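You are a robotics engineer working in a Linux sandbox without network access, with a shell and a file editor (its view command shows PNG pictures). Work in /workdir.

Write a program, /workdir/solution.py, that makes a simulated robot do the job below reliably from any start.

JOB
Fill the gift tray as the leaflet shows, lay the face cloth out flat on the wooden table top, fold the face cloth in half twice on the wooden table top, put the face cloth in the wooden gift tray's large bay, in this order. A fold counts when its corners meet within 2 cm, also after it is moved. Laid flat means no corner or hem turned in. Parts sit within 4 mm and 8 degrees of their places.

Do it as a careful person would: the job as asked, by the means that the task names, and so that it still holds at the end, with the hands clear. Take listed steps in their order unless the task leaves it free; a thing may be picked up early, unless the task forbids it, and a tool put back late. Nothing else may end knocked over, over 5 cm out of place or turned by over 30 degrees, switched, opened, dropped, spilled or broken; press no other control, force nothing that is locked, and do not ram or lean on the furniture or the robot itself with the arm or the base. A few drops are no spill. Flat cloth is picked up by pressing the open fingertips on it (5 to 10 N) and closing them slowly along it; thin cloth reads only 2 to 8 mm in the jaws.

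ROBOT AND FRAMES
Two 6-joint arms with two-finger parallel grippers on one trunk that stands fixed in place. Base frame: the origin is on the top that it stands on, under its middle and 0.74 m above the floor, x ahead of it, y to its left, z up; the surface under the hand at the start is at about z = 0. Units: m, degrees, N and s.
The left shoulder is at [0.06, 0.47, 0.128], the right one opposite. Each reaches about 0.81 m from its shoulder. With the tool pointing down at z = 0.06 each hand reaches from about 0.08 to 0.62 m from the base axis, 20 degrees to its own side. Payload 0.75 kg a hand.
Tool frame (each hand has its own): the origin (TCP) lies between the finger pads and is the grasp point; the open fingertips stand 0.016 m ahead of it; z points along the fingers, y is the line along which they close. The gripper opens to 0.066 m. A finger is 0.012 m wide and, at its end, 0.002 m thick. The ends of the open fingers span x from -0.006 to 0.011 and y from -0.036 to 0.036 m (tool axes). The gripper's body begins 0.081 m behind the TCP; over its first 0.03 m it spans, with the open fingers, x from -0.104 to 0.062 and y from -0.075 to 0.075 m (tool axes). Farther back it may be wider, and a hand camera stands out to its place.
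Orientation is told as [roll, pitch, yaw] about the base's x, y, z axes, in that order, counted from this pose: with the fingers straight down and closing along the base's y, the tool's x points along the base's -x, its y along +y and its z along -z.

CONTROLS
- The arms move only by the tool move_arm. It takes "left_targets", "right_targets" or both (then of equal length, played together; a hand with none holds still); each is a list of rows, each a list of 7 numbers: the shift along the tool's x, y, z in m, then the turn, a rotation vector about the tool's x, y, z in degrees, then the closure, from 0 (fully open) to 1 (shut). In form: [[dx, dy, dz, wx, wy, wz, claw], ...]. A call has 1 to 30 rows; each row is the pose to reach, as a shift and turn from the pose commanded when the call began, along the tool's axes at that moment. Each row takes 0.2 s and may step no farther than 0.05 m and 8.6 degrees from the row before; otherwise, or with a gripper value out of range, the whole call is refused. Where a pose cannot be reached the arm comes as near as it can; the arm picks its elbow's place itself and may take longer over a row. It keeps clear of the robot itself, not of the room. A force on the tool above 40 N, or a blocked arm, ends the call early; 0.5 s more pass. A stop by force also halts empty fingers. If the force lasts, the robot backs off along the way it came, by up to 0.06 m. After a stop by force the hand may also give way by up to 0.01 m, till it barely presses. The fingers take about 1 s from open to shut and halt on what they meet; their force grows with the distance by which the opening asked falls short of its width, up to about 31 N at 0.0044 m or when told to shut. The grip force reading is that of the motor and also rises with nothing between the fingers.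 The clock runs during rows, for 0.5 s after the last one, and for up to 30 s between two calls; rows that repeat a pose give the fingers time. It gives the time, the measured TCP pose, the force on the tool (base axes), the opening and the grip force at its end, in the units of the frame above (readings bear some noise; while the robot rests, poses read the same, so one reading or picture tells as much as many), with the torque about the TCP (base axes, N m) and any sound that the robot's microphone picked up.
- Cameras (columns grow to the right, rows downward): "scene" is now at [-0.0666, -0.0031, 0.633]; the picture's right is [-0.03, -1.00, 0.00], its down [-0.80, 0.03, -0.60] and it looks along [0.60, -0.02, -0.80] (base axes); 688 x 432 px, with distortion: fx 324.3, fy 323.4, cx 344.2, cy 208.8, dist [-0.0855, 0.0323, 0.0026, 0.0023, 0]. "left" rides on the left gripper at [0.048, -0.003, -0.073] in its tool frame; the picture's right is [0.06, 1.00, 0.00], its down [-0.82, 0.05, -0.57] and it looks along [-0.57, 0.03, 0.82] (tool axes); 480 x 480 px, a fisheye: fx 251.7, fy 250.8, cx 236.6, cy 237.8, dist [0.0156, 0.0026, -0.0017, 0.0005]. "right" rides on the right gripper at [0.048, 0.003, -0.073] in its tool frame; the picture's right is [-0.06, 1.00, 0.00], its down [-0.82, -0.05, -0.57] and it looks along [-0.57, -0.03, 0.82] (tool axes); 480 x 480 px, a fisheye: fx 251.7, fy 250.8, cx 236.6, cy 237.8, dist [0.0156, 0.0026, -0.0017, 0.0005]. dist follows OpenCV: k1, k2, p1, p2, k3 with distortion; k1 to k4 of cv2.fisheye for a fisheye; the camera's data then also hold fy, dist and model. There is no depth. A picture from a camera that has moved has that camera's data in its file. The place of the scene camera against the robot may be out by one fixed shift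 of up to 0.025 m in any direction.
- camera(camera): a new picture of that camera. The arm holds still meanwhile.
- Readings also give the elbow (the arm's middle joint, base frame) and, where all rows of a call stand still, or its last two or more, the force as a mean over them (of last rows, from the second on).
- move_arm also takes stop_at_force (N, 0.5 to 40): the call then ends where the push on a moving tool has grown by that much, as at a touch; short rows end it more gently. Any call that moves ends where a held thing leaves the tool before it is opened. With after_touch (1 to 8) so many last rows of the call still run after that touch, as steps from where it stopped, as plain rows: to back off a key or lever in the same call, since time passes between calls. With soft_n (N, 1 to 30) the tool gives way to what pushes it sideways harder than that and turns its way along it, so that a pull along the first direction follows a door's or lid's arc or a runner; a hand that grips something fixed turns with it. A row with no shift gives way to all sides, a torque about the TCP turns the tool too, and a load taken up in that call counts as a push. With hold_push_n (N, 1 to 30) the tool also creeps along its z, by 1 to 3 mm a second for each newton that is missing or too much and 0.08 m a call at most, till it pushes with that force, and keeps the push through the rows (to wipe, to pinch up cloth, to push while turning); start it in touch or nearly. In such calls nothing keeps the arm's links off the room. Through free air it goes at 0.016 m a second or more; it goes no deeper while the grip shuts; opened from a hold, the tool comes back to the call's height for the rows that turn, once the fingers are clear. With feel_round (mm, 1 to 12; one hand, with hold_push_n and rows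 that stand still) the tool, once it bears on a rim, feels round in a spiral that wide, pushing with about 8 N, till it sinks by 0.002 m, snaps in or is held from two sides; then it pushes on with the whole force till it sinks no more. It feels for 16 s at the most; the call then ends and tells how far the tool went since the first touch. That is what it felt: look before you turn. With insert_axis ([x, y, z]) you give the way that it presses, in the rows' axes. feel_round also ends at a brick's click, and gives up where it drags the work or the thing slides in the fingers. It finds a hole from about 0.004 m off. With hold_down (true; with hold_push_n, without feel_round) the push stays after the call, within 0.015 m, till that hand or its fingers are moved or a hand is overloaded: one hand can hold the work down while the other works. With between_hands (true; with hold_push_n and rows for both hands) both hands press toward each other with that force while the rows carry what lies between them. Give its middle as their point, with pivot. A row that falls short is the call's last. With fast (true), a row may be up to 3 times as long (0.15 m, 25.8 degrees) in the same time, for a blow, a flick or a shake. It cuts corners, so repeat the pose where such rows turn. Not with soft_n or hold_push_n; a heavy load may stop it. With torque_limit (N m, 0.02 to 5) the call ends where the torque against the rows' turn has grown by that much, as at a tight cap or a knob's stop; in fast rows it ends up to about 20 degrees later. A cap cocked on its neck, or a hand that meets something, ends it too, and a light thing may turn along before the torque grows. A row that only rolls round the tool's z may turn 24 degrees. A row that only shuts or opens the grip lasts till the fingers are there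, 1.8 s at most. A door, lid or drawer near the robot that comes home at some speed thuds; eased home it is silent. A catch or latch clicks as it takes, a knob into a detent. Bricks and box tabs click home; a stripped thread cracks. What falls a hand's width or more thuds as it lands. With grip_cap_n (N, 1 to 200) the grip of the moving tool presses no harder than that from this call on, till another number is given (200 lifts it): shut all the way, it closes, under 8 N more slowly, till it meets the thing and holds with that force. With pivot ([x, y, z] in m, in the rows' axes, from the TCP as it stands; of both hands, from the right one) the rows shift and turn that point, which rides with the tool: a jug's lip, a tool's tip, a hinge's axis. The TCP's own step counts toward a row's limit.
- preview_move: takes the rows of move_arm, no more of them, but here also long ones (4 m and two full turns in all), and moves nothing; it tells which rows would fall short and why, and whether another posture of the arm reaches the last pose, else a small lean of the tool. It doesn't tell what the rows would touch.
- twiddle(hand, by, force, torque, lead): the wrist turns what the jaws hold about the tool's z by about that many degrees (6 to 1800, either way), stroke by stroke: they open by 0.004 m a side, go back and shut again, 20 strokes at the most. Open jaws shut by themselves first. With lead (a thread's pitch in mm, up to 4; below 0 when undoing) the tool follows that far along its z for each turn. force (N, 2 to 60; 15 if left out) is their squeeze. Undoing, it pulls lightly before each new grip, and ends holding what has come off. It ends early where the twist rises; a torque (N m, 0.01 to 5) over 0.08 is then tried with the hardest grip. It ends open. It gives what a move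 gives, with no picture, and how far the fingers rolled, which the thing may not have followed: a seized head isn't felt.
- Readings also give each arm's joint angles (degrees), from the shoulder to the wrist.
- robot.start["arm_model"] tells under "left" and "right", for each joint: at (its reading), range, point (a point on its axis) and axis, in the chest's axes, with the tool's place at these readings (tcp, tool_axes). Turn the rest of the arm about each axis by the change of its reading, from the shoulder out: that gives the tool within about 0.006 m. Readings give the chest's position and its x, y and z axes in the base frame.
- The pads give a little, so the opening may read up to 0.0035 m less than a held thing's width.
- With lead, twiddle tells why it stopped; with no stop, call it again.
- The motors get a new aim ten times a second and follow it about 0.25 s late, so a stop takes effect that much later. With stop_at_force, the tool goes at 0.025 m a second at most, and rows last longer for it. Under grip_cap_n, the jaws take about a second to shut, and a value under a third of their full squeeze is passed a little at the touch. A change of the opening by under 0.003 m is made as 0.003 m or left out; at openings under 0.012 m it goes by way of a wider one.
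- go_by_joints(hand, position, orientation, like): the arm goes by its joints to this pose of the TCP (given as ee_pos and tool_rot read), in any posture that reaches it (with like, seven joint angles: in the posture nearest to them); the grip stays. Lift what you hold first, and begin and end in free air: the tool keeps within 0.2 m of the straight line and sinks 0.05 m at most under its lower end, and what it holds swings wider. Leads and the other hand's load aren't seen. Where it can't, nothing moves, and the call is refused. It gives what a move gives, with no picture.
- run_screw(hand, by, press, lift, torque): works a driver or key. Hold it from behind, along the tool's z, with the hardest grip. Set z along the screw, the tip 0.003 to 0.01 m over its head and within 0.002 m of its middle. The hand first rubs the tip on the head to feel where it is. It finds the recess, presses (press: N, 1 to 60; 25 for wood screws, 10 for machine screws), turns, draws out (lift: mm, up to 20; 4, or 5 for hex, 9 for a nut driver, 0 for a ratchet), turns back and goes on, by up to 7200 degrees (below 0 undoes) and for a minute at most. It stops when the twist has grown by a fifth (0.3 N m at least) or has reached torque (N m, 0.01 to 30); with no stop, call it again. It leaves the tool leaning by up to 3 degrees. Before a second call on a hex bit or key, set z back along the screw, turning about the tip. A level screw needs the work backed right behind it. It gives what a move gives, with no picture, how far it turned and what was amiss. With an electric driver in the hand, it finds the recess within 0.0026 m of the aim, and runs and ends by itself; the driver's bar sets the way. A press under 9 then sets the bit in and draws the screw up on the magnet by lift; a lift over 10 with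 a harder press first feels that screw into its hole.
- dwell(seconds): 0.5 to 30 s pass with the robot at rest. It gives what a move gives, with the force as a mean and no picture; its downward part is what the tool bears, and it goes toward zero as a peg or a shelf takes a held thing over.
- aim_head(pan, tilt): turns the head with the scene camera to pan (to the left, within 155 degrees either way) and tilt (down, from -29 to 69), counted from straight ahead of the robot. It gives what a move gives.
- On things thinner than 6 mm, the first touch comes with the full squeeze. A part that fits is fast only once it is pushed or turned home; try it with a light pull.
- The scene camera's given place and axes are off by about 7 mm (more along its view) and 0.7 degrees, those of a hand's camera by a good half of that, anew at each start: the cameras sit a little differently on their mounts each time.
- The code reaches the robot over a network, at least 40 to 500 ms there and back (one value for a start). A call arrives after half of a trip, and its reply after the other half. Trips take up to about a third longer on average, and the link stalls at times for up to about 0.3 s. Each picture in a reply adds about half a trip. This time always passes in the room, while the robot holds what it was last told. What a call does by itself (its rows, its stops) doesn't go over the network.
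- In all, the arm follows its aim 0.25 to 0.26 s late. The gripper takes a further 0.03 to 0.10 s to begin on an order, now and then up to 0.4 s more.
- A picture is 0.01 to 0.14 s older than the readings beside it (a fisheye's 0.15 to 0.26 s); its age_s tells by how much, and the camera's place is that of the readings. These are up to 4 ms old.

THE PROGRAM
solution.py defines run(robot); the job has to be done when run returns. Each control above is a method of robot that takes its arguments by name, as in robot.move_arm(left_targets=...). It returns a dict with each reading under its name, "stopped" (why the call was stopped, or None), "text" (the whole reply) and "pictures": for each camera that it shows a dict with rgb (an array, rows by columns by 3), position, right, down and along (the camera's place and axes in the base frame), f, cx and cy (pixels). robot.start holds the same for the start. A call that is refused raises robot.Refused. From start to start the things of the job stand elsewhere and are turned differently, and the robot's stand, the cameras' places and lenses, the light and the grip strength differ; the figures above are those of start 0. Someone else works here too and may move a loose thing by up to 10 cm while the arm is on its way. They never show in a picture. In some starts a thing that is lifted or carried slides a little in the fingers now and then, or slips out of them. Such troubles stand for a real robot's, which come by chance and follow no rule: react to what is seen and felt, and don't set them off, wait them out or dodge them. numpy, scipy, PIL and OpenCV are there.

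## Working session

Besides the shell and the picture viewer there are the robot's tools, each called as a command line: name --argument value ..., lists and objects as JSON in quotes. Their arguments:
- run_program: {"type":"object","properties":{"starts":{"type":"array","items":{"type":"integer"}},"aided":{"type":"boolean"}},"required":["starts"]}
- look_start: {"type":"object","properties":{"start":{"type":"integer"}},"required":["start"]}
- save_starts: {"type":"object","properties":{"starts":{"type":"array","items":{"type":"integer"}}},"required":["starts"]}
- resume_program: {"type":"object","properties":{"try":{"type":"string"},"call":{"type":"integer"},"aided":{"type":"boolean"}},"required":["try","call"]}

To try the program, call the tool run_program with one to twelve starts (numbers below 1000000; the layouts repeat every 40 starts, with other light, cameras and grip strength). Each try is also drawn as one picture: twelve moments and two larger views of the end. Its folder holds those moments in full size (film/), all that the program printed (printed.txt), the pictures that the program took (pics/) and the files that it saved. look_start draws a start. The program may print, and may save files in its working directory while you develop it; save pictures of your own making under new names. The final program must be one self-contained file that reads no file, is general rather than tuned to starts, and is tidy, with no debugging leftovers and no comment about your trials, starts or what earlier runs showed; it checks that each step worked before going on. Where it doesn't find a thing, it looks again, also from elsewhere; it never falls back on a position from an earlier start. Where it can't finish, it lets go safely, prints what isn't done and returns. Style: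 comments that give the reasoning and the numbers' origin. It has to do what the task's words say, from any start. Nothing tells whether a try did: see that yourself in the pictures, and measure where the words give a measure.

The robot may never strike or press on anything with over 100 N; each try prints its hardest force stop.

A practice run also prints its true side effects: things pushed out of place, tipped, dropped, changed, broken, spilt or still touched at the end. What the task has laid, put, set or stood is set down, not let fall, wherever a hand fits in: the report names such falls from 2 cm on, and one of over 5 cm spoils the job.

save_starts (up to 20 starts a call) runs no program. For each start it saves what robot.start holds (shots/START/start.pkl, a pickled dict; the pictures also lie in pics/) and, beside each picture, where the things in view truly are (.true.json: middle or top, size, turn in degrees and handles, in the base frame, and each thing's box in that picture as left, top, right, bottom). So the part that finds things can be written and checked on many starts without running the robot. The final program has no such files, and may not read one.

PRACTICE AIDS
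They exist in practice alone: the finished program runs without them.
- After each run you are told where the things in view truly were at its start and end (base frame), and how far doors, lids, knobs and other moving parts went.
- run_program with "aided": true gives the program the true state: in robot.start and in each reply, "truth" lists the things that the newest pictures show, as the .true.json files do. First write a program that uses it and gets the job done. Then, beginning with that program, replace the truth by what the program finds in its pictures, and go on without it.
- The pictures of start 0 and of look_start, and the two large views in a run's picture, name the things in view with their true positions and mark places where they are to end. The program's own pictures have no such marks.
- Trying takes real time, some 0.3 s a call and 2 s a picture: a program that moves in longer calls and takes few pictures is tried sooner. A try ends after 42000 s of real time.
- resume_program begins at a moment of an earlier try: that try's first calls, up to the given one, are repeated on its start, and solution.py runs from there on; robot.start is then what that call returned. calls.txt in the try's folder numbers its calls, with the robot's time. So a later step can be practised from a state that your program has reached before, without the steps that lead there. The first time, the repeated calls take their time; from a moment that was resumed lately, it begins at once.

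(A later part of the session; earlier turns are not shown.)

```bash
cd /workdir && cat src/e_cal.py src/f_parts.py src/dbgtools.py src/exp.py tmp/main_cloth.py tmp/main_q.py tmp/main_parts.py build.py tmp/cl.sh
```

```text
from d_arm import *
# ----------------------------------------------------------------------------
# Calibration.  Fingers and cameras lie millimetres and degrees from where they
# are read, but the pockets leave little more than 1 mm a side.  The tray, whose
# shape is known, serves as the target for all three cameras.
# ----------------------------------------------------------------------------
HEAD = dict(pan=8, tilt=55)     # shows the tray and the whole free table at once
REST = {'left': pose((0.31, 0.60, 0.24), down(0)), 'right': pose((0.33, -0.52, 0.26), down(0))}


def park(body, *arms):
    """Takes the hands up and aside, out of the head camera's way."""
    goals = {}
    for arm in [arm for arm in arms if arm.aim is not REST[arm.side]]:
        up = arm.aim.copy()
        up[2, 3] = max(up[2, 3], 0.14)
        goals[arm] = [(up if arm.reaches(up) else None, None), (REST[arm.side], None)]
    if goals and body.move(goals):
        raise Trouble('an arm is held up')
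    for arm in goals:
        body.rejoin(arm, REST[arm.side])


def find_tray(view, rest=()):
    """The tray's pose by the view's camera pose; that may be well off, so the tray may come out tilted."""
    T, share = search(view, TRAY, (0.004, 0.03), range(0, 360, 10), list(rest), tilt=4, rise=0.015)
    return T if share > 0.4 else None


def levelled(T):
    return flat_pose(T[:2, 3], 0, yaw_of(T))


def find_mount(arm, view):
    """Where the camera sits on its hand, from where it sees the fingertips."""
    fingers = arm.fingers(view.tool)

    def mount(x):
        return pose(x) @ arm.told_mount

    x, [(share, _)] = fit([view], lambda x: [(view.tool @ mount(x), fingers)], [0.005] * 3, (30, 20, 12, 6, 3, 2))
    log('mount', arm.side, mm(x), '%.2f' % share); keep(view, fingers, 'mount')  #dbg
    if share > 0.6:
        arm.mount = mount(x)
    view.T = view.tool @ arm.mount
    return share > 0.6


def solve_errors(body, tray, head, shots):
    """Fits the tray's pose, the head camera's and the arms' errors to the head's view and the hands' shots.

    Gives the tray's pose, or None if the pictures don't agree, as when it was moved between them.
    """
    mounts = {arm: arm.mount for arm in body.arms}
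    views = [head] + [view for _, view in shots]
    fingers = [arm.fingers(np.eye(4)) for arm, _ in shots]
    # Tray: shift, turn.  Head: shift, turn.  Each arm: joint zeros, a shift, the camera's turn
    # about the fingertips and its remaining shift.
    spread = np.r_[0.03, 0.03, 2, [0.015] * 3, [0.7] * 3,
                   np.tile([1, 0.5, 0.5, 2.5, 2, 2] + [0.003] * 3 + [0.4] * 3 + [0.0004] * 3, 2)]

    def arrange(x):
        placed = (TRAY, nudged(tray, np.r_[x[:2], 0, 0, 0, x[2]]))
        for arm, e in zip(body.arms, x[9:].reshape(2, -1)):
            arm.zero_errors, arm.shift = e[:6], e[6:9]
            arm.mount = nudged(pose(FINGERTIP), np.r_[e[12:], e[9:12]]) @ pose(-FINGERTIP) @ mounts[arm]
        tools = [arm.true(view.read) for arm, view in shots]
        return [(nudged(head.told, x[3:9]), [placed])] + [
            (tool @ arm.mount, [placed] + [(model, tool) for model, _ in own])
            for tool, (arm, _), own in zip(tools, shots, fingers)]

    # First bring the pink insert to where each picture shows it (to 3 pixels), then fit the edges.
    seen = [view.project(apply(match(view, TRAY, [tray], [], 45)[0], TRAY.pivot)) for view in views]

    def coarse(z):
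        gaps = [view.project(apply(scene[0][1], TRAY.pivot), camera) - pixel
                for view, (camera, scene), pixel in zip(views, arrange(z * spread), seen)]
        return np.r_[np.ravel(gaps) / 3, z]

    start = least_squares(coarse, np.zeros(len(spread)), loss='soft_l1', max_nfev=15).x * spread
    x, met = fit(views, arrange, spread, (10, 6, 4, 2, 2), start)
    for i, (view, (_, scene)) in enumerate(zip(views, arrange(x))): keep(view, scene, 'cal%d' % i)  #dbg
    agreed = min(share for share, _ in met) > 0.45
    body.scene_pose, [(_, tray)] = arrange(x * agreed)[0]
    for arm in body.arms:
        arm.aim = arm.pose
        log('cal', arm.side, arm.zero_errors.round(1), mm(arm.shift), mmdeg(offset(arm.mount, arm.told_mount)))  #dbg
    log('met', ' '.join('%.2f/%d' % m for m in met), 'tray', mm(tray[:2, 3]), '%.1f' % yaw_of(tray), 'head', mmdeg(x[3:9]))  #dbg
    return tray if agreed else None


def calibrate(body):
    """Finds the true poses of hands and cameras.  Gives the tray's pose."""
    left, right = body.arms
    park(body, left, right)
    for pan in (HEAD['pan'], HEAD['pan'], 35, -25):
        body.robot.aim_head(pan=pan, tilt=HEAD['tilt'])
        body.scene_pose = None
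        tray = find_tray(body.look())
        if tray is None:
            continue
        tray = levelled(tray)
        x, y = apply(tray, TRAY.pivot / 2)[:2]
        # Views from several sides tell the joints' errors apart; the last ones are from where the cloth is folded.
        stations = {left: [((x - 0.02, y, 0.20), down(0)), ((x, y + 0.06, 0.17), down(-70)),
                           ((x - 0.03, y - 0.03, 0.15), down(0, 15)), ((x, y - 0.12, 0.17), down(60)),
                           ((0.26, 0.10, 0.16), down(70))],
                    right: [((0.36, -0.08, 0.24), down(95, 15, 95)), ((0.27, 0.04, 0.19), down(85, 10, 85)),
                            ((0.18, -0.04, 0.25), down(70, 10, 70))]}
        shots, mounted = [], set()
        for arm in body.arms:
            for T in [pose(p, R) for p, R in stations[arm] if arm.reaches(pose(p, R))]:
                body.go(arm, T, opening=FULL_OPENING)
                shots.append((arm, body.look(arm)))
                if arm not in mounted and find_mount(*shots[-1]):
                    mounted.add(arm)
            park(body, arm)
        body.robot.aim_head(**HEAD)
        tray = solve_errors(body, tray, body.look(), shots) if len(mounted) == 2 else None
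        if tray is not None:
            return tray
    raise Trouble('the gift tray was not found')
from e_cal import *
# ----------------------------------------------------------------------------
# Filling the tray, in the leaflet's order: the dish into the oblong pocket, the
# soap onto the dish, the tin into the round pocket, all with their tops up.
# ----------------------------------------------------------------------------
LEAN = 15           # the hand leans back from the leaflet, which stands right behind the parts
GRIP_DEPTH = 0.012  # fingertips below a part's top: they stay clear of the rim that it goes into
GRIP_FORCE = 14     # some twenty times a part's weight, and gentle on the soap
CARRY_HEIGHT = 0.055    # of a part's foot: just over the tray's walls and the other parts


class Part:
    def __init__(self, name, model, width, height, areas, spot, seat, rim):
        self.name, self.model, self.width, self.height = name, model, width, height
        self.areas = areas                          # of its colour patch, m2
        self.spot, self.seat, self.rim = spot, seat, rim    # its place in the tray; heights of floor and rim there
        self.round = model is TIN
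        self.pose = None                            # where it was seen last


class Filler:
    def __init__(self, body, tray):
        self.body, self.arm, self.tray = body, body.left, tray
        self.dish, self.soap, self.tin = self.parts = [
            Part('soap dish', DISH, 0.0555, 0.032, (0.001, 0.014), OBLONG_POCKET, FLOOR, INSERT_TOP),
            Part('soap', SOAP, 0.043, 0.026, (0.0004, 0.008), OBLONG_POCKET, FLOOR + SLATS, FLOOR + 0.032),
            Part('tin', TIN, 0.046, 0.034, (0.0003, 0.003), ROUND_POCKET, FLOOR, INSERT_TOP)]

    # ---- seeing ----

    def others(self, part=None):
        return [(TRAY, self.tray)] + [(p.model, p.pose) for p in self.parts if p is not part and p.pose is not None]

    def track_tray(self, view, extra):
        """Brings the tray's pose up to date, as this very camera sees it."""
        rest = self.others()[1:] + extra
        T, share, count = fit_pose(view, TRAY, self.tray, rest, 0.003, 0.4, 1, (6, 4, 2, 2))
        log('   tray %.2f %d' % (share, count), mmdeg(offset(T, self.tray)))  #dbg
        if share < 0.4 or count < 40:
            return False
        for part in self.parts:
            if self.in_place(part):
                part.pose = T @ np.linalg.inv(self.tray) @ part.pose
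        self.tray = T
        return True

    def place_of(self, part, near):
        """The part's pose in its place, turned as little as may be from the pose `near`."""
        base = self.tray @ pose(at(part.spot, part.seat))
        if part is self.soap and self.in_place(self.dish):
            seen = np.linalg.inv(self.tray) @ self.dish.pose
            base = self.tray @ flat_pose(seen[:2, 3], part.seat, yaw_of(seen))
        spin = yaw_of(np.linalg.inv(base) @ near)
        return base @ pose(np.zeros(3), turn(UP * (spin if part.round else 180 * round(spin / 180))))

    def in_place(self, part):
        """Seated, with a margin to the 4 mm and 8 degrees that are allowed."""
        if part.pose is None:
            return False
        d = offset(part.pose, self.place_of(part, part.pose))
        return np.linalg.norm(d[:2]) < 0.0032 and abs(d[2]) < 0.0025 and np.linalg.norm(d[3:]) < 5

    def find(self, view, part, extra=()):
        T, share = search(view, part.model, part.areas, [0] if part.round else range(0, 180, 15),
                          self.others(part) + list(extra), z=0.006, tilt=6, rise=0.008)
        log('find', part.name, '%.2f' % share, None if T is None else mm(T[:3, 3]))  #dbg
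        return T if share > 0.45 and -0.015 < T[2, 3] < 0.055 else None

    def survey(self):
        """Looks for the tray and the parts that are not yet in it, with the head."""
        park(self.body, self.arm)
        view = self.body.look()
        _, share, _ = fit_pose(view, TRAY, self.tray, self.others()[1:], 0.001, 0.1, 0.3, (2,))
        if share < 0.5:
            found = find_tray(view)
            if found is not None:
                moved = levelled(found) @ np.linalg.inv(self.tray)
                for part in [p for p in self.parts if self.in_place(p)]:
                    part.pose = moved @ part.pose
                self.tray = levelled(found)
        for part in [p for p in self.parts if not self.in_place(p)]:
            part.pose = None
            part.pose = self.find(view, part)

    def follow(self, view, part, guess, reach):
        """Fits the part near where it should be.  None if it isn't there."""
        rest = self.others(part) + self.arm.fingers(view.tool)
        spin = 0.01 if part.round else 4
        best = fit_pose(view, part.model, guess, rest, 0.004, 4, spin)
        if best[1] < 0.6:
            spins = [0] if part.round else [0, -12, 12]
            start = match(view, part.model, [guess @ pose(np.zeros(3), turn(UP * a)) for a in spins], rest, reach)[0]
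            best = max(best, fit_pose(view, part.model, start, rest, 0.008, 8, 2 * spin, (14, 10, 6, 4, 2, 2)),
                       key=lambda result: result[1])
        log('   see', part.name, '%.2f %d' % best[1:], mmdeg(offset(best[0], guess)), 'tilt %.1f' % tilt_of(best[0])); keep(view, [(part.model, best[0])] + rest, part.name, (0, 1))  #dbg
        return best[0] if best[1] > 0.45 and best[2] > 20 else None

    # ---- picking ----

    def clearance(self, tool, opening, part):
        """Least gap between the fingers and the things around."""
        points = apply(tool, finger_model(opening, -0.025, 0.016).points)
        return min((apply(np.linalg.inv(T), points) @ s.normals.T - s.levels).max(1).min()
                   for model, T in self.others(part) for s in model.solids[:1])

    def choose_grip(self, part, opening):
        """The tool's pose in the part's frame: across its width, where the fingers have room."""
        outward = heading(part.pose[:3, 3] - self.arm.shoulder)
        grips = []
        for spin in range(0, 360, 15) if part.round else (90, 270):
            for lean in (LEAN, 25, 5):
                grip = pose(UP * (part.height - GRIP_DEPTH), down(spin, lean, spin)) @ pose(-FINGERTIP)
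                tool = part.pose @ grip
                if all(self.arm.reaches(pose(UP * z) @ tool) for z in (0, 0.08)):
                    awkward = (abs(wrap(heading(-tool[:2, 0]) - outward / 2)) + 4 * abs(lean - LEAN)
                               + 0.2 * np.linalg.norm(offset(tool, self.arm.aim)[3:]))
                    grips.append((min(self.clearance(tool, opening, part), 0.006) - 0.00004 * awkward, grip))
        if not grips:
            raise Trouble('the %s is out of reach' % part.name)
        return max(grips, key=lambda g: g[0])[1]

    def travel(self, T, height, **options):
        """Up to `height` (of the TCP), across, and down to T."""
        here = self.arm.aim
        return self.body.go(self.arm, pose(UP * max(0, height - here[2, 3])) @ here,
                            pose(UP * max(0, height - T[2, 3])) @ T, T, **options)

    def pick(self, part):
        """Takes the part.  Gives its pose in the tool frame, or None if it wasn't there to be taken."""
        body, arm = self.body, self.arm
        opening = min(part.width + 0.012, FULL_OPENING)
        # Look from 6 cm above, then with the fingertips just over its top, till it lies between them.
        rise = 0.065
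        for _ in range(6):
            if rise > 0.05:
                grip = self.choose_grip(part, opening)
                self.travel(pose(UP * rise) @ part.pose @ grip, 0.10, opening=opening)
            else:
                body.go(arm, pose(rise * part.pose[:3, 2]) @ part.pose @ grip)
                body.settle([arm])
            view = body.look(arm)
            before, part.pose = part.pose, self.follow(view, part, part.pose, 30)
            if part.pose is None:
                part.pose, rise = self.find(view, part, arm.fingers(view.tool)), 0.065
                if part.pose is None:
                    return None
                continue
            d = offset(part.pose @ grip, before @ grip)
            if rise < 0.05 and np.linalg.norm(d[:3]) < 0.003 and np.linalg.norm(d[3:]) < 5:
                break
            if np.linalg.norm(d[:3]) < 0.02:
                grip, rise = self.choose_grip(part, opening) if rise > 0.05 else grip, GRIP_DEPTH + 0.012
        else:
            return None
        stopped = body.go(arm, part.pose @ grip, step=0.005, stop_at_force=8)
        if not stopped or np.linalg.norm(offset(arm.pose, part.pose @ grip)[:3]) < 0.004:
            body.grip([arm], 0, grip_cap_n=GRIP_FORCE)
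            if self.holds(part):
                held, part.pose = np.linalg.inv(arm.pose) @ part.pose, None
                held[1, 3] -= apply(held, UP * (part.height - GRIP_DEPTH))[1]   # the jaws have centred it
                return held
        self.let_go(part)
        return None

    def holds(self, part):
        return abs(self.arm.width - part.width + 0.001) < 0.004     # the pads give, so it reads a little less

    def let_go(self, part):
        self.body.grip([self.arm], max(part.width + 0.011, self.arm.width))
        self.body.go(self.arm, pose(UP * 0.05) @ self.arm.pose, step=0.012)

    # ---- placing ----

    def see_held(self, part, held):
        """The held part and the tray in one picture, so that the camera's own errors drop out."""
        if not self.holds(part):
            return None
        view = self.body.look(self.arm)
        T = self.follow(view, part, view.tool @ held, 40)
        if T is not None:
            held = np.linalg.inv(view.tool) @ T
        self.tray_seen = self.track_tray(view, [(part.model, view.tool @ held)] + self.arm.fingers(view.tool))
        return held

    def lower(self, seat):
        """Down to the touch.  The joints' friction scatters the hand by more than the clearance,
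        so a part that the rim holds up is stirred about under a light push till it slips in."""
        body, arm = self.body, self.arm
        body.go(arm, seat, step=0.0025, stop_at_force=5, touching=True)
        for angle in (0, 90):
            if arm.pose[2, 3] > seat[2, 3] + 0.0045:
                aside = 0.0035 * at(toward(yaw_of(self.tray) + 90 + angle), 0)
                body.go(arm, *[pose(k * aside + 0.001 * UP) @ seat for k in (1, -1, 0)], step=0.002, touching=True)

    def put(self, part, held):
        """Sets the held part into its place and lets go."""
        body, arm = self.body, self.arm
        # It is turned so that the hand ends up facing ahead, as near as the part's symmetry allows.
        ahead = pose(np.zeros(3), down(0, LEAN)) @ held
        bias = np.zeros(3)

        def tool_at(z):
            return pose(bias + UP * (z - part.seat)) @ self.place_of(part, ahead) @ np.linalg.inv(held)

        z = over = CARRY_HEIGHT + 0.01 * (part is not self.dish)
        hover = part.rim + 0.003
        self.travel(tool_at(over), tool_at(over)[2, 3], step=0.025)
        for _ in range(16):
            held = self.see_held(part, held)
            if held is None:
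                return
            d = offset(arm.pose @ held, self.place_of(part, arm.pose @ held))
            log('put', part.name, mmdeg(d), mm(bias))  #dbg
            if z < hover:
                highest = apply(arm.pose @ held, part.model.solids[0].low)[:, 2].max() - self.tray[2, 3]
                if np.linalg.norm(d[:2]) < 0.005 and highest < part.rim - 0.002:
                    break
                # Caught on the rim, it tips toward the side where there is room.
                tipped = at((arm.pose @ held)[:2, 2] - self.tray[:2, 2], 0)
                bias = np.clip(bias + np.clip(tipped / 0.04, -1, 1) * 0.001, -0.003, 0.003)
            if z == hover and self.tray_seen and np.linalg.norm((d[:3] - bias)[:2]) < 0.0015 and np.linalg.norm(d[3:]) < 2:
                z = part.seat - 0.002       # aimed a little low, to make sure of the touch
                self.lower(tool_at(z))
            else:
                z = hover if self.tray_seen else over
                body.go(arm, tool_at(z), step=0.012)
                body.settle([arm], 0.001, 5)
        else:
            body.go(arm, pose(-UP * 0.06) @ arm.aim, step=0.004, stop_at_force=5, touching=True)
        part.pose = arm.pose @ held
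        self.let_go(part)
        view = body.look(arm)
        self.track_tray(view, arm.fingers(view.tool))
        part.pose = self.follow(view, part, part.pose, 30)

    def fill(self):
        self.survey()
        for part in self.parts:
            for _ in range(6):
                if part.pose is None:
                    self.survey()
                if self.in_place(part):
                    break
                held = None if part.pose is None else self.pick(part)
                if held is not None:
                    self.put(part, held)
                    log('RESULT', part.name, None if part.pose is None else mmdeg(offset(part.pose, self.place_of(part, part.pose))))  #dbg
            if not self.in_place(part):
                raise Trouble('the %s is not in its place' % part.name)
"""Development only: logging and overlays."""
import time, pickle
_f=None; _t0=time.time(); KEPT=[]; STATE={'calls':0,'time':0,'truth':{}}
def log(*a):
    global _f
    if _f is None: _f=open('log.txt','w')
    print('%3d %5.1f'%(STATE['calls'],STATE['time']),*a,file=_f,flush=True)
def mm(v): return '['+' '.join('%.1f'%(1000*x) for x in v)+']'
def mmdeg(d): return mm(d[:3])+'('+' '.join('%.1f'%x for x in d[3:])+')'
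def keep(view,scene,tag,fitted=(0,),marks=()):
    im=np.clip(view.rgb,0,255).astype(np.uint8)[:,:,::-1].copy(); k=2
    im=cv2.resize(im,None,fx=k,fy=k,interpolation=cv2.INTER_CUBIC)
    pt=lambda a:tuple(int(round(((q+.5)*k-.5)*16)) for q in a)
    for w in (fitted if scene else ()):
        P,n,f,wt=find_edges(view,[scene[w]]+scene[:w]+scene[w+1:],2); u=view.project(apply(scene[w][1],P))
        for a,b in zip(u,f):
            g=np.linalg.norm(a-b); cv2.circle(im,pt(a),20,(0,0,255) if np.isnan(g) else (0,255,0) if g<1 else (0,255,255),-1,cv2.LINE_AA,4)
    for i,P in enumerate(marks):
        for a in view.project(np.atleast_2d(P)): cv2.circle(im,pt(a),36,[(0,255,0),(0,0,255),(255,255,0),(0,255,255)][i%4],-1,cv2.LINE_AA,4)
    if view.fisheye: im=cv2.rotate(im,cv2.ROTATE_180)
    KEPT.append(tag); cv2.imwrite('k%03d_%s.jpg'%(STATE['calls'],tag.replace(' ','')),im,[1,88])
class Spy:
    def __init__(s,robot):
        s._r=robot; s.start=robot.start; s.Refused=robot.Refused; s._see(robot.start)
        s._f=None if isinstance(robot,Replay) else open('rec.pkl','wb'); s._rec('start',{},robot.start)
    def _rec(s,n,k,r):
        if s._f: pickle.dump((n,k,dict(r)),s._f); s._f.flush()
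    def _see(s,r):
        STATE['time']=r.get('time',STATE['time']); STATE['reply']=r
        for t in r.get('truth') or []: STATE['truth'][t['name']]=t
    def __getattr__(s,n):
        f=getattr(s._r,n)
        def g(**k):
            r=f(**k); STATE['calls']+=1; s._see(r); s._rec(n,k,r); return r
        return g
def checkpoint(name,*objs):
    body=objs[0]; r=body.robot; body.robot=None; pickle.dump((STATE['calls'],objs),open('cp_%s.pkl'%name,'wb')); body.robot=r; log('CHECKPOINT',name)
def restore(robot,path):
    n,objs=pickle.load(open('/workdir/runs/'+path,'rb')); objs[0].robot=Spy(robot); STATE['calls']=n; return objs
def truth(name):
    return STATE['truth'].get(name)
def records(run):
    import glob
    f=open(sorted(glob.glob('/workdir/runs/%s*/rec.pkl'%run))[-1],'rb'); out=[]
    while True:
        try: out.append(pickle.load(f))
        except EOFError: return out
class Replay:
    Refused=KeyError
    def __init__(s,run,skip=0): s.r=records(run); s.i=skip; s.start=s.r[skip][2]
    def __getattr__(s,n):
        def g(**k):
            s.i+=1; m,_,r=s.r[s.i]; assert m==n,(s.i,m,n); return r
        return g
def keep_outline(view,o,tag,z=0.003,marks=()):
    """the picture rectified to the table, seen from above (x up, y left)"""
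    m=o.middle; n=260; k=0.001
    g=np.stack(np.meshgrid(np.arange(-n,n),np.arange(-n,n)),-1); P=np.dstack([m[0]-g[...,1]*k,m[1]-g[...,0]*k,np.full(g.shape[:2],z)])
    im=np.clip(view.sample(view.project(P)),0,255).astype(np.uint8)[:,:,::-1].copy()
    pt=lambda p:(int(round(n-(p[1]-m[1])/k)),int(round(n-(p[0]-m[0])/k)))
    for p,c in zip(o.points[::2],o.clear[::2]): cv2.circle(im,pt(p),0,(0,255,0) if c else (0,0,255),-1)
    for c in o.corners: cv2.line(im,pt(c.xy),pt(c.inside(.02)),(0,255,255),1); cv2.putText(im,'%.0f/%.1f'%(c.angle,c.rough*1000),pt(c.inside(.03)),0,.4,(255,255,255),1)
    for i,p in enumerate(marks): cv2.circle(im,pt(p),2,[(0,255,0),(0,0,255),(255,255,0),(0,255,255)][i%4],-1)
    cv2.imwrite('k%03d_%s.jpg'%(STATE['calls'],tag.replace(' ','')),im,[1,90])
def true_corners():
    t=truth('face cloth'); return None if t is None else np.array(t['own_corners'])
def note_cloth(tag,view,o):
    C=true_corners(); keep_outline(view,o,tag,marks=[] if C is None else C)
    if C is not None:
        near=[(int(np.linalg.norm(C[:,:2]-c.xy,axis=1).argmin()),c) for c in o.corners]
        log('  see',tag,'area %.4f'%o.area,' '.join('c%d%s'%(i,mm(c.xy-C[i,:2])) for i,c in near),'| true',(C*1000).round().astype(int).tolist(),truth('face cloth').get('lies_open'))
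def note_head(body,tag):
    v=body.look()
    try: note_cloth(tag,v,Outline(v))
    except Trouble: pass
def rel(tag):
    C=true_corners(); D=max(np.linalg.norm(a[:2]-b[:2]) for a in C for b in C); t=truth('face cloth')
    log('REL',tag,((C-C[3])*1000).round().astype(int)[:3].tolist(),mm(C[3]),'max %.0f'%(D*1000),'top',t['top_z'],t.get('lies_open'))
def variant():
    import os
    return int(os.getcwd().split('start')[-1].split('/')[0]) if 'start' in os.getcwd() else 0
"""experiment helpers on top of prog"""
from prog import *
def resume(robot,path):
    """checkpoints are taken with both arms parked, so the commands stand"""
    return restore(robot,path)
def R(body,tag,arm=None):
    v=body.look(arm); keep(v,[],tag); rel(tag)
def slide(f,arm,a,b,yaw,h):
    f.hover({arm:(a,yaw)},0.04); f.press({arm:(a,yaw)},h,4)
    z=tips_of(arm.aim)[2]; f.body.go(arm,tips_at(b,z,down(yaw)),step=0.015,touching=True); f.body.lift([arm],0.05)
def square(f,over=0.007,back=0.075,times=1):
    body,arm=f.body,f.left; corner,d=f.bay_corner(); Rr=down(heading(d)); axes=np.array([turn(UP*a)[:2,:2]@d for a in (45,-45)])
    for _ in range(times):
        C=true_corners()[:,:2]; gaps=((C-corner)@axes.T).min(0); start=corner+gaps@axes+back*d; end=start-(gaps+over)@axes
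        log('gaps',mm(gaps))
        body.go(arm,tips_at(start,0.06,Rr),opening=0.03); body.settle([arm],0.002,3)
        body.go(arm,*[tips_at(s,FLOOR+0.014,Rr) for s in (start,end)],step=0.005,touching=True)
        body.go(arm,pose(UP*0.045)@arm.pose,step=0.007); R(body,'squared',arm)
def straddle(robot,cp,depth=0.025,cap=14,final=0.0,zend=0.008,rel_=0.06,sq=2):
    body,f,c=resume(robot,cp); arm=f.left; inward=unit(c[2]-c[0]); yaw=heading(inward); R(body,'start')
    C=true_corners()[:,:2]; xy=np.array([C[:,0].min(),C[:,1].max()]); start=xy+depth*inward
    f.hover({arm:(start,yaw)},FULL_OPENING); f.press({arm:(start,yaw)},0.002,4)
    if body.grip([arm],final,5,hold_push_n=4,grip_cap_n=cap): body.grip([arm],final,hold_push_n=4)
    log('pinched left w %.4f'%arm.width,STATE['reply']['left_finger_force']); body.lift([arm],0.012); R(body,'held',arm)
    corner,d=f.bay_corner(); end,R0,R1=corner+(depth+0.018)*d,down(yaw),down(heading(d))
    body.go(arm,tips_at(start+0.01*inward,0.06,R0),tips_at(start+0.05*inward,0.15,R0),tips_at((0.26,0.08),0.23,R0),tips_at((0.28,0.15),0.27,R0),tips_at(end+0.17*d,0.27,R1),step=0.03); R(body,'hang')
    body.go(arm,*[tips_at(end+a*d,z,R1) for a,z in ((0.17,0.20),(0.10,0.15),(0.03,0.06),(0,0.025),(0,zend))],step=0.016,touching=True); R(body,'laid',arm)
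    body.grip([arm],rel_,4); body.go(arm,pose(UP*0.06)@arm.aim,step=0.008); R(body,'stowed',arm)
    square(f,times=sq); park(body,arm); R(body,'end')
def closed(robot,cp,depth=0.027,cap=14,lean=0,sq=2):
    body,f,c=resume(robot,cp); arm=f.left; R(body,'start'); m=c.mean(0); shift=vec(0.23,0.11)-m
    slide(f,arm,m+(-0.02,0.02),m+(-0.02,0.02)+shift,-45,0.022); c=f.overview(4).rectangle(0.147,0.15,0.03); R(body,'slid')
    inward=unit(c[2]-c[0]); yaw=heading(inward); start=c[2]-depth*inward
    f.hover({arm:(start,yaw)},FULL_OPENING); f.press({arm:(start,yaw)},0.004,4); f.pinch([arm],4,cap); R(body,'held',arm)
    corner,d=f.bay_corner(); end,R0,R1=corner+(0.212-depth+0.015)*d,down(yaw),down(heading(d))
    body.go(arm,tips_at(start-0.01*inward,0.06,R0),tips_at(start-0.05*inward,0.15,R0),tips_at(start-0.1*inward,0.25,R0),tips_at(end-0.13*d,0.26,R1),step=0.03); R(body,'hang')
    body.go(arm,*[tips_at(end-a*d,z,R1) for a,z in ((0.14,0.20),(0.09,0.15))],step=0.016,touching=True); R(body,'touch')
    body.go(arm,*[tips_at(end-a*d,z,R1) for a,z in ((0.02,0.06),(0,0.025),(0,0.012))],step=0.016,touching=True); R(body,'laid',arm)
    body.grip([arm],0.06,4); body.go(arm,pose(UP*0.06)@arm.aim,step=0.008); R(body,'stowed',arm)
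    square(f,times=sq); park(body,arm); R(body,'end')
def run(robot):
    body=Body(Spy(robot)); tray=calibrate(body); checkpoint('cal',body,tray)
    f=Folder(body,Filler(body,tray))
    try:
        f.fold_and_stow(); f.overview(5); rel('end')
    except (Trouble,robot.Refused) as t:
        log('GAVE UP',t); body.look()
def run(robot):
    import importlib, exp
    L=open('/workdir/tmp/queue.txt').read().strip().split('\n'); open('/workdir/tmp/queue.txt','w').write('\n'.join(L[1:])+'\n')
    log('EXP',L[0])
    try: eval(L[0],vars(exp),{'robot':robot})
    except (Trouble,robot.Refused) as t: log('GAVE UP',t)
def run(robot):
    body=Body(Spy(robot)); tray=calibrate(body); checkpoint('cal',body,tray)
    t=truth('wooden gift tray'); log('TRUE tray',t['centre'],t['yaw'])
    f=Filler(body,tray); f.fill(); park(body,body.left); checkpoint('filled',body,f); body.look()
"""python3 build.py dev [main.py] | final : joins src/[a-z]_*.py into solution.py"""
import sys,glob,re
mode=sys.argv[1]; out=[]
files=sorted(glob.glob('/workdir/src/[a-z]_*.py'))
for f in files:
    lines=[l for l in open(f).read().split('\n') if not re.match(r'from [a-z]_\w+ import \*',l)]
    if mode=='final': lines=[l for l in lines if not l.rstrip().endswith('#dbg')]
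    out.append('\n'.join(lines).strip('\n'))
if mode=='dev':
    out.append(open('/workdir/src/dbgtools.py').read())
    open('/workdir/src/prog.py','w').write('\n\n\n'.join(out)+'\n')
    main=open(sys.argv[2]).read() if len(sys.argv)>2 else 'import prog\ndef run(robot):\n    prog.run(Spy(robot))\n'
    open('/workdir/solution.py','w').write("import sys; sys.path.insert(0,'/workdir/src'); sys.dont_write_bytecode=True\nfrom prog import *\n"+main)
else: open('/workdir/solution.py','w').write('\n\n\n'.join(out)+'\n')
# cl.sh run [pattern] : cloth summary
for d in /workdir/runs/$1_start*; do echo == $d; grep -E "${2:-flatten|REL|TROUBLE|GAVE|rectangle}" $d/log.txt | cut -c1-${3:-150}; done
```

```bash
cd /workdir && cat src/a_geom.py src/b_fit.py src/c_things.py
```

```text
import cv2
import numpy as np
from scipy.optimize import least_squares
from scipy.spatial.transform import Rotation

# ----------------------------------------------------------------------------
# Geometry.  Poses are 4 x 4 matrices in the base frame; angles are degrees.
# ----------------------------------------------------------------------------
FINGERS_DOWN = np.diag([-1.0, 1.0, -1.0])     # tool axes at roll = pitch = yaw = 0
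UP = np.array([0.0, 0.0, 1.0])


def vec(*values):
    return np.array(values, float)


def unit(v):
    v = np.asarray(v, float)
    return v / np.maximum(np.linalg.norm(v, axis=-1, keepdims=True), 1e-12)


def at(xy, z):
    return vec(xy[0], xy[1], z)


def heading(v):
    return float(np.degrees(np.arctan2(v[1], v[0])))


def toward(angle):
    return vec(np.cos(np.radians(angle)), np.sin(np.radians(angle)))


def wrap(angle, period=360.0):
    return (angle + period / 2) % period - period / 2


def turn(rotvec):
    return Rotation.from_rotvec(rotvec, degrees=True).as_matrix()


def rotvec_of(R):
    return Rotation.from_matrix(R).as_rotvec(degrees=True)


def pose(p, R=None):
    T = np.eye(4)
    T[:3, 3] = p
    if R is not None:
        T[:3, :3] = R
    return T


def flat_pose(xy, z, yaw):
    return pose(at(xy, z), turn(UP * yaw))


def yaw_of(T):
    return heading(T[:2, 0])


def tilt_of(T):
    return float(np.degrees(np.arccos(np.clip(T[2, 2], -1, 1))))


def apply(T, points):
    return points @ T[:3, :3].T + T[:3, 3]


def nudged(T, d):
    """T shifted by d[:3] and turned about its own origin by d[3:], both in base axes."""
    return pose(T[:3, 3] + d[:3], turn(d[3:6]) @ T[:3, :3])


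def offset(T, T0):
    """The d for which nudged(T0, d) is T."""
    return np.r_[T[:3, 3] - T0[:3, 3], rotvec_of(T[:3, :3] @ T0[:3, :3].T)]


def tool_axes(rpy):
    return Rotation.from_euler('xyz', rpy, degrees=True).as_matrix() @ FINGERS_DOWN


def down(yaw, lean=0.0, lean_heading=0.0):
    """Tool axes with the fingers down, their tips swung by `lean` toward a heading."""
    return turn(lean * at(toward(lean_heading - 90), 0)) @ tool_axes([0, 0, yaw])


# ----------------------------------------------------------------------------
# Pictures
# ----------------------------------------------------------------------------
def tints(rgb):
    """Redness and blueness (logs of the ratios to green, blind to shade) and the light."""
    rgb = rgb + 4
    return np.log(rgb[..., 0] / rgb[..., 1]), np.log(rgb[..., 2] / rgb[..., 1]), rgb.max(-1)


class View:
    """One picture with its lens and the pose of its camera."""

    def __init__(self, picture):
        self.rgb = np.asarray(picture['rgb'], np.float32)
        axes = np.column_stack([picture['right'], picture['down'], picture['along']])
        self.told = pose(picture['position'], Rotation.from_matrix(axes).as_matrix())
        self.T = self.told.copy()
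        self.focal = vec(picture['f'], picture.get('fy', picture['f']))
        self.centre = vec(picture['cx'], picture['cy'])
        self.K = np.array([[self.focal[0], 0, self.centre[0]],
                           [0, self.focal[1], self.centre[1]], [0, 0, 1]])
        self.fisheye = 'fish' in str(picture.get('model'))
        self.dist = vec(*picture.get('dist', [0] * 5))

    def project(self, points, T=None):
        """Pixels of base-frame points (far outside the picture if behind the lens)."""
        T = self.T if T is None else T
        c = (points - T[:3, 3]) @ T[:3, :3]
        xy, z = c[..., :2], c[..., 2:]
        if self.fisheye:
            r = np.maximum(np.linalg.norm(xy, axis=-1, keepdims=True), 1e-9)
            a = np.minimum(np.arctan2(r, z), 1.5)
            m = xy / r * a * np.polyval([*self.dist[3::-1], 1], a * a)
        else:
            k1, k2, p1, p2, k3 = self.dist
            xy = np.clip(xy / np.maximum(z, 1e-6), -1.6, 1.6)
            x, y = xy[..., :1], xy[..., 1:]
            r2 = x * x + y * y
            m = xy * np.polyval([k3, k2, k1, 1], r2) + np.concatenate(
                [2 * p1 * x * y + p2 * (r2 + 2 * x * x), p1 * (r2 + 2 * y * y) + 2 * p2 * x * y], -1)
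        return m * self.focal + self.centre

    def rays(self, pixels):
        """Unit directions of pixels in the base frame."""
        pixels = np.asarray(pixels, float).reshape(-1, 1, 2)
        undistort = cv2.fisheye.undistortPoints if self.fisheye else cv2.undistortPoints
        m = undistort(pixels, self.K, self.dist)[:, 0] if len(pixels) else pixels[:, 0]
        return unit(np.column_stack([m, np.ones(len(m))])) @ self.T[:3, :3].T

    def on_level(self, pixels, z):
        """Where the pixels' rays meet the level plane at height z."""
        d, c = self.rays(pixels), self.T[:3, 3]
        return c + d * ((z - c[2]) / np.minimum(d[:, 2:], -1e-3))

    def shows(self, pixels, margin=4):
        h, w = self.rgb.shape[:2]
        u, v = pixels[..., 0], pixels[..., 1]
        inside = (u > margin) & (v > margin) & (u < w - 1 - margin) & (v < h - 1 - margin)
        if self.fisheye:        # the lens's image circle ends 1.07 rad off its axis
            inside &= np.linalg.norm((pixels - self.centre) / self.focal, axis=-1) < 1.05
        return inside

    def sample(self, pixels, image=None):
        image = self.rgb if image is None else image
        pixels = pixels.astype(np.float32)
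        return cv2.remap(image, pixels[..., 0], pixels[..., 1], cv2.INTER_LINEAR,
                         borderMode=cv2.BORDER_REPLICATE)

    def mask(self, test):
        return test(*tints(cv2.GaussianBlur(self.rgb, (0, 0), 0.8))).astype(np.uint8)
from a_geom import *
# ----------------------------------------------------------------------------
# Fitting solid models to a picture.  A model's edges are projected, the colour
# step that each should show is predicted by casting a ray on either side of
# it, and the pose is moved till the predicted steps lie on the seen ones.
# ----------------------------------------------------------------------------
WOOD = vec(185, 146, 100)       # the table top; every picture is balanced to this colour
HAZE = 10                       # added before taking a hue, so that the noise of near-black has none
SIDE_SHADE = 0.62               # upright faces get about this share of the light on level ones


class Solid:
    """A convex block between two level outlines (counter-clockwise), maybe with holes."""

    def __init__(self, foot, z0, z1, colour, top=None, holes=()):
        top = foot if top is None else top
        self.low = np.column_stack([foot, np.full(len(foot), z0)])
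        self.high = np.column_stack([top, np.full(len(top), z1)])
        sides = unit(np.cross(np.roll(self.low, -1, 0) - self.low, self.high - self.low))
        self.normals = np.vstack([sides, UP, -UP])
        self.levels = np.r_[np.sum(sides * self.low, 1), z1, -z0]
        self.colour, self.holes = vec(*colour), holes

    def span(self, origin, dirs):
        """Where rays enter and leave the block, and the faces there."""
        slope = dirs @ self.normals.T
        t = (self.levels - self.normals @ origin) / np.where(np.abs(slope) < 1e-9, 1e-9, slope)
        t_in, t_out = np.where(slope < 0, t, -9), np.where(slope >= 0, t, 9)
        return t_in.max(1), t_out.min(1), t_in.argmax(1), t_out.argmin(1)

    def hit(self, origin, dirs):
        """Range to the block along each ray (inf for a miss) and the upward part of the face hit."""
        t_in, t_out, face, _ = self.span(origin, dirs)
        up = self.normals[face, 2]
        for hole in self.holes:
            h_in, h_out, _, h_face = hole.span(origin, dirs)
            through = (h_in < t_in + 1e-6) & (h_out > t_in)
            t_in, up = np.where(through, h_out, t_in), np.where(through, -hole.normals[h_face, 2], up)
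        return np.where((t_in < t_out - 1e-6) & (t_in > 0), t_in, np.inf), up

    def edges(self):
        pairs = [(ring, np.roll(ring, -1, 0)) for ring in (self.low, self.high)] + [(self.low, self.high)]
        own = np.concatenate([np.stack(pair, 1) for pair in pairs])
        return np.concatenate([own] + [hole.edges() for hole in self.holes])


def rectangle(x0, x1, y0, y1):
    return vec([x0, y0], [x1, y0], [x1, y1], [x0, y1])


def centred(size_x, size_y, x=0.0, y=0.0):
    return rectangle(x - size_x / 2, x + size_x / 2, y - size_y / 2, y + size_y / 2)


def circle(radius, x=0.0, y=0.0):
    return np.array([radius * toward(a) + (x, y) for a in range(0, 360, 10)])


class Model:
    """Solids in one frame, with points spread along their edges.

    It is recognised by the patch of colour that passes the test `own`; that patch lies
    within `radius` of the point `pivot`.
    """

    def __init__(self, solids, spacing=0.003, own=None, pivot=(0, 0, 0), radius=0.1):
        self.solids, self.own, self.pivot, self.radius = solids, own, vec(*pivot), radius
        points, tangents = [], []
        for a, b in np.concatenate([s.edges() for s in solids]):
            n = max(1, round(np.linalg.norm(b - a) / spacing))
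            points.append(a + (np.arange(n)[:, None] + 0.5) / n * (b - a))
            tangents.append(np.tile(unit(b - a), (n, 1)))
        self.points, self.tangents = np.concatenate(points), np.concatenate(tangents)


def balance(view):
    """Scales the picture's channels so that the table has its standard colour."""
    h, w = view.rgb.shape[:2]
    pixels = np.mgrid[8:w:8, 8:h:8].reshape(2, -1).T
    pixels = pixels[view.shows(pixels)]
    spots = view.on_level(pixels, 0.0)
    colours = view.rgb[pixels[:, 1], pixels[:, 0]] + 1
    red, blue = np.log(colours[:, 0] / colours[:, 1]), np.log(colours[:, 2] / colours[:, 1])
    wood = (spots[:, 0] < 0.8) & (red > 0.1) & (red < 0.4) & (blue < -0.22) & (colours[:, 1] > 60)
    if wood.sum() > 40:
        view.rgb = view.rgb * (WOOD / np.median(colours[wood], 0)).astype(np.float32)
    return view


def render(view, scene, pixels):
    """Expected colour (zero where unknown) and range at the pixels for a scene of (model, pose) pairs."""
    dirs = view.rays(pixels)
    ranges, colours = np.full(len(dirs), np.inf), np.zeros((len(dirs), 3))
    for model, T in scene:
        origin, local = (view.T[:3, 3] - T[:3, 3]) @ T[:3, :3], dirs @ T[:3, :3]
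        for solid in model.solids:
            t, up = solid.hit(origin, local)
            nearer = t < ranges - 1e-5
            ranges[nearer] = t[nearer]
            colours[nearer] = solid.colour * np.where(up[nearer, None] > 0.9, 1.0, SIDE_SHADE)
    return colours, ranges


def looks(rgb):
    """Hue and a little of the brightness: shadows change the latter, so it counts less."""
    return np.concatenate([unit(rgb + HAZE), 0.12 * np.log(rgb.sum(-1, keepdims=True) + 3 * HAZE)], -1)


def visible_edges(view, scene):
    """The edge points of the scene's first model that should show as a clean step.

    Gives them with their pixels, normals in the picture, and the looks of both sides;
    the first side is always a known surface, the second is nan if it is not.
    """
    model, T = scene[0]
    points = apply(T, model.points)
    pixels = view.project(points)
    along = view.project(points + 0.001 * model.tangents @ T[:3, :3].T) - pixels
    distance = np.linalg.norm(points - view.T[:3, 3], axis=1)
    # Edges that point nearly at the camera have no clear direction in the picture.
    keep = view.shows(pixels, 6) & (np.linalg.norm(along, axis=1) * distance > 0.0003 * view.focal[0])
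    points, pixels, distance = model.points[keep], pixels[keep], distance[keep]
    normal = unit(along[keep])[:, ::-1] * (1, -1)
    colours, ranges = render(view, scene, np.concatenate([pixels + k * normal for k in (-0.1, 0.1, -1.5, 1.5)]))
    sides, ranges = looks(colours).reshape(4, -1, 4), ranges.reshape(4, -1)
    step, beyond = sides[1] - sides[0], np.abs(sides[:2] - sides[2:]).max(0)
    # No second step may lie within the blur's width; beside a step in hue, one in shade does no harm.
    in_hue = np.linalg.norm(step[:, :3], axis=1) > 0.05
    alone = (beyond[:, :3].max(1) < 0.025) & (in_hue | (beyond[:, 3] < 0.01))
    keep = (np.abs(ranges[:2].min(0) - distance) < 0.0015) & (np.linalg.norm(step, axis=1) > 0.03) & alone
    sides = np.where(colours.reshape(4, -1, 3)[:2].any(-1, keepdims=True), sides[:2], np.nan)
    flip = np.isnan(sides[0, :, :1])
    normal, sides = np.where(flip, -normal, normal), np.where(flip, sides[::-1], sides)
    return points[keep], pixels[keep], normal[keep], sides[0, keep], sides[1, keep]


def find_edges(view, scene, reach):
    """Looks up to `reach` pixels across each visible edge point for the step that it should make.

    Gives the model's points, their normals, the pixels found (nan for none) and weights.
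    """
    points, pixels, normal, first, second = visible_edges(view, scene)
    if not len(points):
        return points, normal, pixels, np.zeros(0)
    ks = np.arange(-reach - 2.5, reach + 2.6, 0.5)
    line = pixels[:, None] + ks[:, None] * normal[:, None]
    along = normal[:, None, ::-1] * (1, -1)
    profile = np.mean([view.sample(line + k * along) for k in (-1.5, 0, 1.5)], 0)
    # Steps are peaks of the colour's change, its grey part turned down.
    change = profile[:, 6:-2] - profile[:, 2:-6]
    change = np.linalg.norm(change - 0.6 * change.mean(-1, keepdims=True), axis=-1)
    peak = (change[:, 1:-1] >= change[:, :-2]) & (change[:, 1:-1] > change[:, 2:])
    ks, seen = ks[5:-5], looks(profile)
    before, after, first, second = seen[:, 1:-9], seen[:, 9:-1], first[:, None], second[:, None]
    # Of several steps the best is the one that goes the expected way between the expected colours.
    # Against an unknown background any step away from the thing's own colour will do.
    off_before = np.linalg.norm(before - first, axis=-1)
    known = np.sum((after - before) * (second - first), -1) / np.sum((second - first) ** 2, -1)
    unknown = (np.linalg.norm(after - first, axis=-1) - off_before) / 0.1
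    off_after = np.linalg.norm(after - second, axis=-1)
    score = np.clip(np.where(np.isnan(known), unknown, known), 0, 1) * peak * np.exp(
        -((off_before + np.where(np.isnan(known), off_before, off_after)) / 0.3) ** 2 - 0.5 * (ks / (reach + 1)) ** 2)
    best, rows = score.argmax(1), np.arange(len(score))
    a, b, c = (change[rows, best + k] for k in range(3))
    found = pixels + (ks[best] + 0.25 * (a - c) / np.minimum(a - 2 * b + c, -1e-6))[:, None] * normal
    found[score[rows, best] < 0.15] = np.nan
    return points, normal, found, np.minimum(b / 25, 1) * np.sqrt(score[rows, best])


def fit(views, arrange, spread, reaches, start=0.0):
    """Finds the parameters x for which arrange(x), a (camera pose, scene) for each view, matches the pictures.

    The edges of each scene's first entry are used, sought within each of `reaches` in turn.
    x is drawn toward zero with the standard deviations `spread`.  Gives x, and for each
    view the share and number of the visible edge points that are met within a pixel.
    """
    spread = np.asarray(spread, float)
    z = start / spread
    for reach in reaches:
        edges = []
        for view, (camera, scene) in zip(views, arrange(z * spread)):
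            view.T = camera
            edges.append(find_edges(view, scene, reach))
        # Neighbouring points err alike, so no picture counts for more than 150 of them.
        weight = np.concatenate([w * np.sqrt(150 / max(len(w), 150)) for _, _, _, w in edges])

        def gaps(z):
            return [np.sum((view.project(apply(scene[0][1], points), camera) - found) * normal, 1)
                    for view, (camera, scene), (points, normal, found, _) in zip(views, arrange(z * spread), edges)]

        def residuals(z):       # Cauchy's loss: a wrong edge far off pulls little
            g, scale = np.nan_to_num(np.concatenate(gaps(z))), reach / 4
            return np.r_[weight * np.sign(g) * scale * np.sqrt(np.log1p((g / scale) ** 2)), 0.5 * z]

        z = least_squares(residuals, z, method='lm', max_nfev=10 * (len(z) + 1)).x
    for view, (camera, _) in zip(views, arrange(z * spread)):
        view.T = camera
    met = [np.abs(np.nan_to_num(g, nan=9)) < 1 for g in gaps(z)]
    return z * spread, [(m.sum() / max(len(m), 1), int(m.sum())) for m in met]


def fit_pose(view, model, T, rest, shift, tilt, spin, reaches=(8, 5, 3, 2)):
    """The model's pose near T, with the share and number of its edge points that are met.

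    shift (m), tilt and spin (degrees) say how far off T may be; `rest` is the rest of the scene.
    """
    camera, pivot, back = view.T, pose(model.pivot), pose(-model.pivot)

    def placed(x):
        return nudged(T @ pivot, x) @ back

    x, [met] = fit([view], lambda x: [(camera, [(model, placed(x))] + rest)],
                   [*np.broadcast_to(shift, 3), tilt, tilt, spin], reaches)
    return (placed(x), *met)


def match(view, model, poses, rest, reach):
    """Coarse search: draws the model in each pose and slides the patch of its own colour
    `reach` pixels around.  The poses share one pivot.  Gives them slid home, the best first."""
    pivot = apply(poses[0], model.pivot)
    middle = view.project(pivot)
    half = model.radius * view.focal[0] / np.linalg.norm(pivot - view.T[:3, 3])
    cell = max(1.0, half / 24)

    def grid(cells):
        return middle + cell * np.stack(np.meshgrid(*[np.arange(-cells, cells + 1)] * 2), -1)

    n, m = int(half / cell), int(reach / cell) + 1

    def drawn(scene, cells):
        colours, _ = render(view, scene, grid(cells).reshape(-1, 2))
        return model.own(*tints(colours)).reshape(2 * cells + 1, -1).astype(np.float32)

    seen = view.sample(grid(n + m), cv2.GaussianBlur(view.mask(model.own).astype(np.float32), (0, 0), 0.4 * cell))
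    seen *= 1 - cv2.dilate(drawn(rest, n + m), np.ones((3, 3)))     # known things of a like colour
    results = []
    for T in poses:
        patch = cv2.GaussianBlur(drawn([(model, T)], n), (0, 0), 0.6)
        _, score, _, place = cv2.minMaxLoc(cv2.matchTemplate(seen, patch - 0.3 * cv2.dilate(
            patch, np.ones((7, 7))), cv2.TM_CCORR))
        moved = view.on_level(middle + cell * (vec(*place) - m), pivot[2])[0]
        results.append((-score / np.sqrt(patch.sum() + 1), pose(moved - pivot) @ T))
    return [T for _, T in sorted(results, key=lambda r: r[0])]


def blobs(view, mask, z, smallest, largest):
    """The outlines (n x 2, on the level z) of the mask's patches within an area range, largest first."""
    mask = cv2.morphologyEx(cv2.morphologyEx(mask, cv2.MORPH_CLOSE, np.ones((3, 3))), cv2.MORPH_OPEN, np.ones((3, 3)))
    found = []
    for contour in cv2.findContours(mask, cv2.RETR_EXTERNAL, cv2.CHAIN_APPROX_NONE)[0]:
        if len(contour) > 12:
            outline = view.on_level(contour[:, 0], z)[:, :2].astype(np.float32)
            if smallest < cv2.contourArea(outline) < largest:
                found.append(outline)
    return sorted(found, key=cv2.contourArea, reverse=True)
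from b_fit import *
# ----------------------------------------------------------------------------
# The things of the job.  Sizes and colours (under balanced light) are those of
# the articles themselves, measured in close pictures.
# ----------------------------------------------------------------------------
PALE_WOOD, FELT_PINK = (205, 168, 112), (160, 88, 104)
BROWN, SOAP_PINK, PAPER = (128, 80, 50), (215, 135, 158), (210, 202, 195)
GREEN, SILVER, BLACK = (82, 122, 66), (175, 170, 165), (36, 33, 30)
MIRROR = (0, 0, 0)              # the tin's side shows its surroundings: no colour can be expected


def is_pink(red, blue, light):
    return (red > 0.33) & (blue > -0.08) & (blue < red - 0.1) & (light > 60)


def is_brown(red, blue, light):
    return (red > 0.37) & (blue < -0.25) & (light > 40) & (light < 175)


def is_green(red, blue, light):
    return (red < -0.1) & (blue < -0.12) & (light > 50)


def is_purple(red, blue, light):
    return (blue > 0.18) & (red > 0.03) & (blue > red + 0.04) & (light > 35)


# Tray frame: origin on the table under its middle, x along it toward the insert,
# y from the round pocket toward the oblong one.
FLOOR, INSERT_TOP, WALL_TOP = 0.006, 0.016, 0.036
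OBLONG_POCKET, ROUND_POCKET, LARGE_BAY = (0.100, 0.0363), (0.100, -0.056), (-0.047, 0.0)
TRAY = Model([
    Solid(centred(0.300, 0.210), 0, WALL_TOP, PALE_WOOD,
          holes=[Solid(centred(0.288, 0.198), FLOOR, WALL_TOP, PALE_WOOD)]),
    Solid(rectangle(0.050, 0.056, -0.099, 0.099), FLOOR, 0.020, PALE_WOOD),
    Solid(rectangle(0.056, 0.144, -0.099, 0.099), FLOOR, INSERT_TOP, FELT_PINK,
          holes=[Solid(centred(0.058, 0.088, *OBLONG_POCKET), FLOOR, INSERT_TOP, FELT_PINK),
                 Solid(circle(0.024, *ROUND_POCKET), FLOOR, INSERT_TOP, FELT_PINK)]),
], spacing=0.004, own=is_pink, pivot=(0.100, 0, INSERT_TOP), radius=0.125)

# Part frames: origin under the middle, z out of the printed (or open) top, x across the width.
SLATS = 0.025                   # height of the dish's slats, on which the soap lies
DISH = Model([Solid(centred(0.0555, 0.085), 0.0047, 0.032, BROWN,
                    holes=[Solid(centred(0.046, 0.074), SLATS, 0.032, BROWN)])],
             own=is_brown, pivot=(0, 0, 0.028), radius=0.062)
SOAP = Model([Solid(centred(0.0426, 0.0705), 0, 0.0256, SOAP_PINK),
              Solid(centred(0.043, 0.0287), 0, 0.0258, PAPER)], own=is_pink, pivot=(0, 0, 0.022), radius=0.054)
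TIN = Model([Solid(circle(0.0225), 0, 0.0336, MIRROR), Solid(circle(0.0235), 0.0336, 0.0338, SILVER),
             Solid(circle(0.0201), 0.0338, 0.034, GREEN)], own=is_green, pivot=(0, 0, 0.034), radius=0.036)


def finger_model(width, z0, z1):
    """Both fingers between two depths in the tool frame.  They are wedges that meet at the tips."""
    def section(z, side):
        back = (0.016 - z) / 0.041
        ys = side * (width / 2 + vec(0.004 * back, 0.0017 + 0.0173 * back))
        return rectangle(-0.0019 - 0.0146 * back, 0.008 + 0.0083 * back, ys.min(), ys.max())

    return Model([Solid(section(z0, side), z0, z1, BLACK, top=section(z1, side)) for side in (1, -1)], 0.002)


def search(view, model, areas, yaws, rest, z=0.0, tilt=0.3, rise=0.001, skip=lambda xy: False):
    """Tries the model on each patch of its colour.  Gives the best pose and its share of edges met."""
    best = (None, 0.0, 0)
    for outline in blobs(view, view.mask(model.own), z + model.pivot[2], *areas)[:6]:
        middle = vec(*cv2.minAreaRect(outline)[0])
        if skip(middle):
            continue
        poses = [flat_pose(middle, z + model.pivot[2], yaw) @ pose(-model.pivot) for yaw in yaws]
        size = model.radius * view.focal[0] / np.linalg.norm(at(middle, z) - view.T[:3, 3])
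        for T in match(view, model, poses, rest, 0.6 * size)[:2]:
            result = fit_pose(view, model, T, rest, (0.01, 0.01, rise), tilt, 8,
                              [r for r in (16, 10, 6) if r < size / 4] + [4, 3, 2])
            if result[1] * min(result[2], 40) > best[1] * min(best[2], 40):
                best = result
    return best[:2]
```

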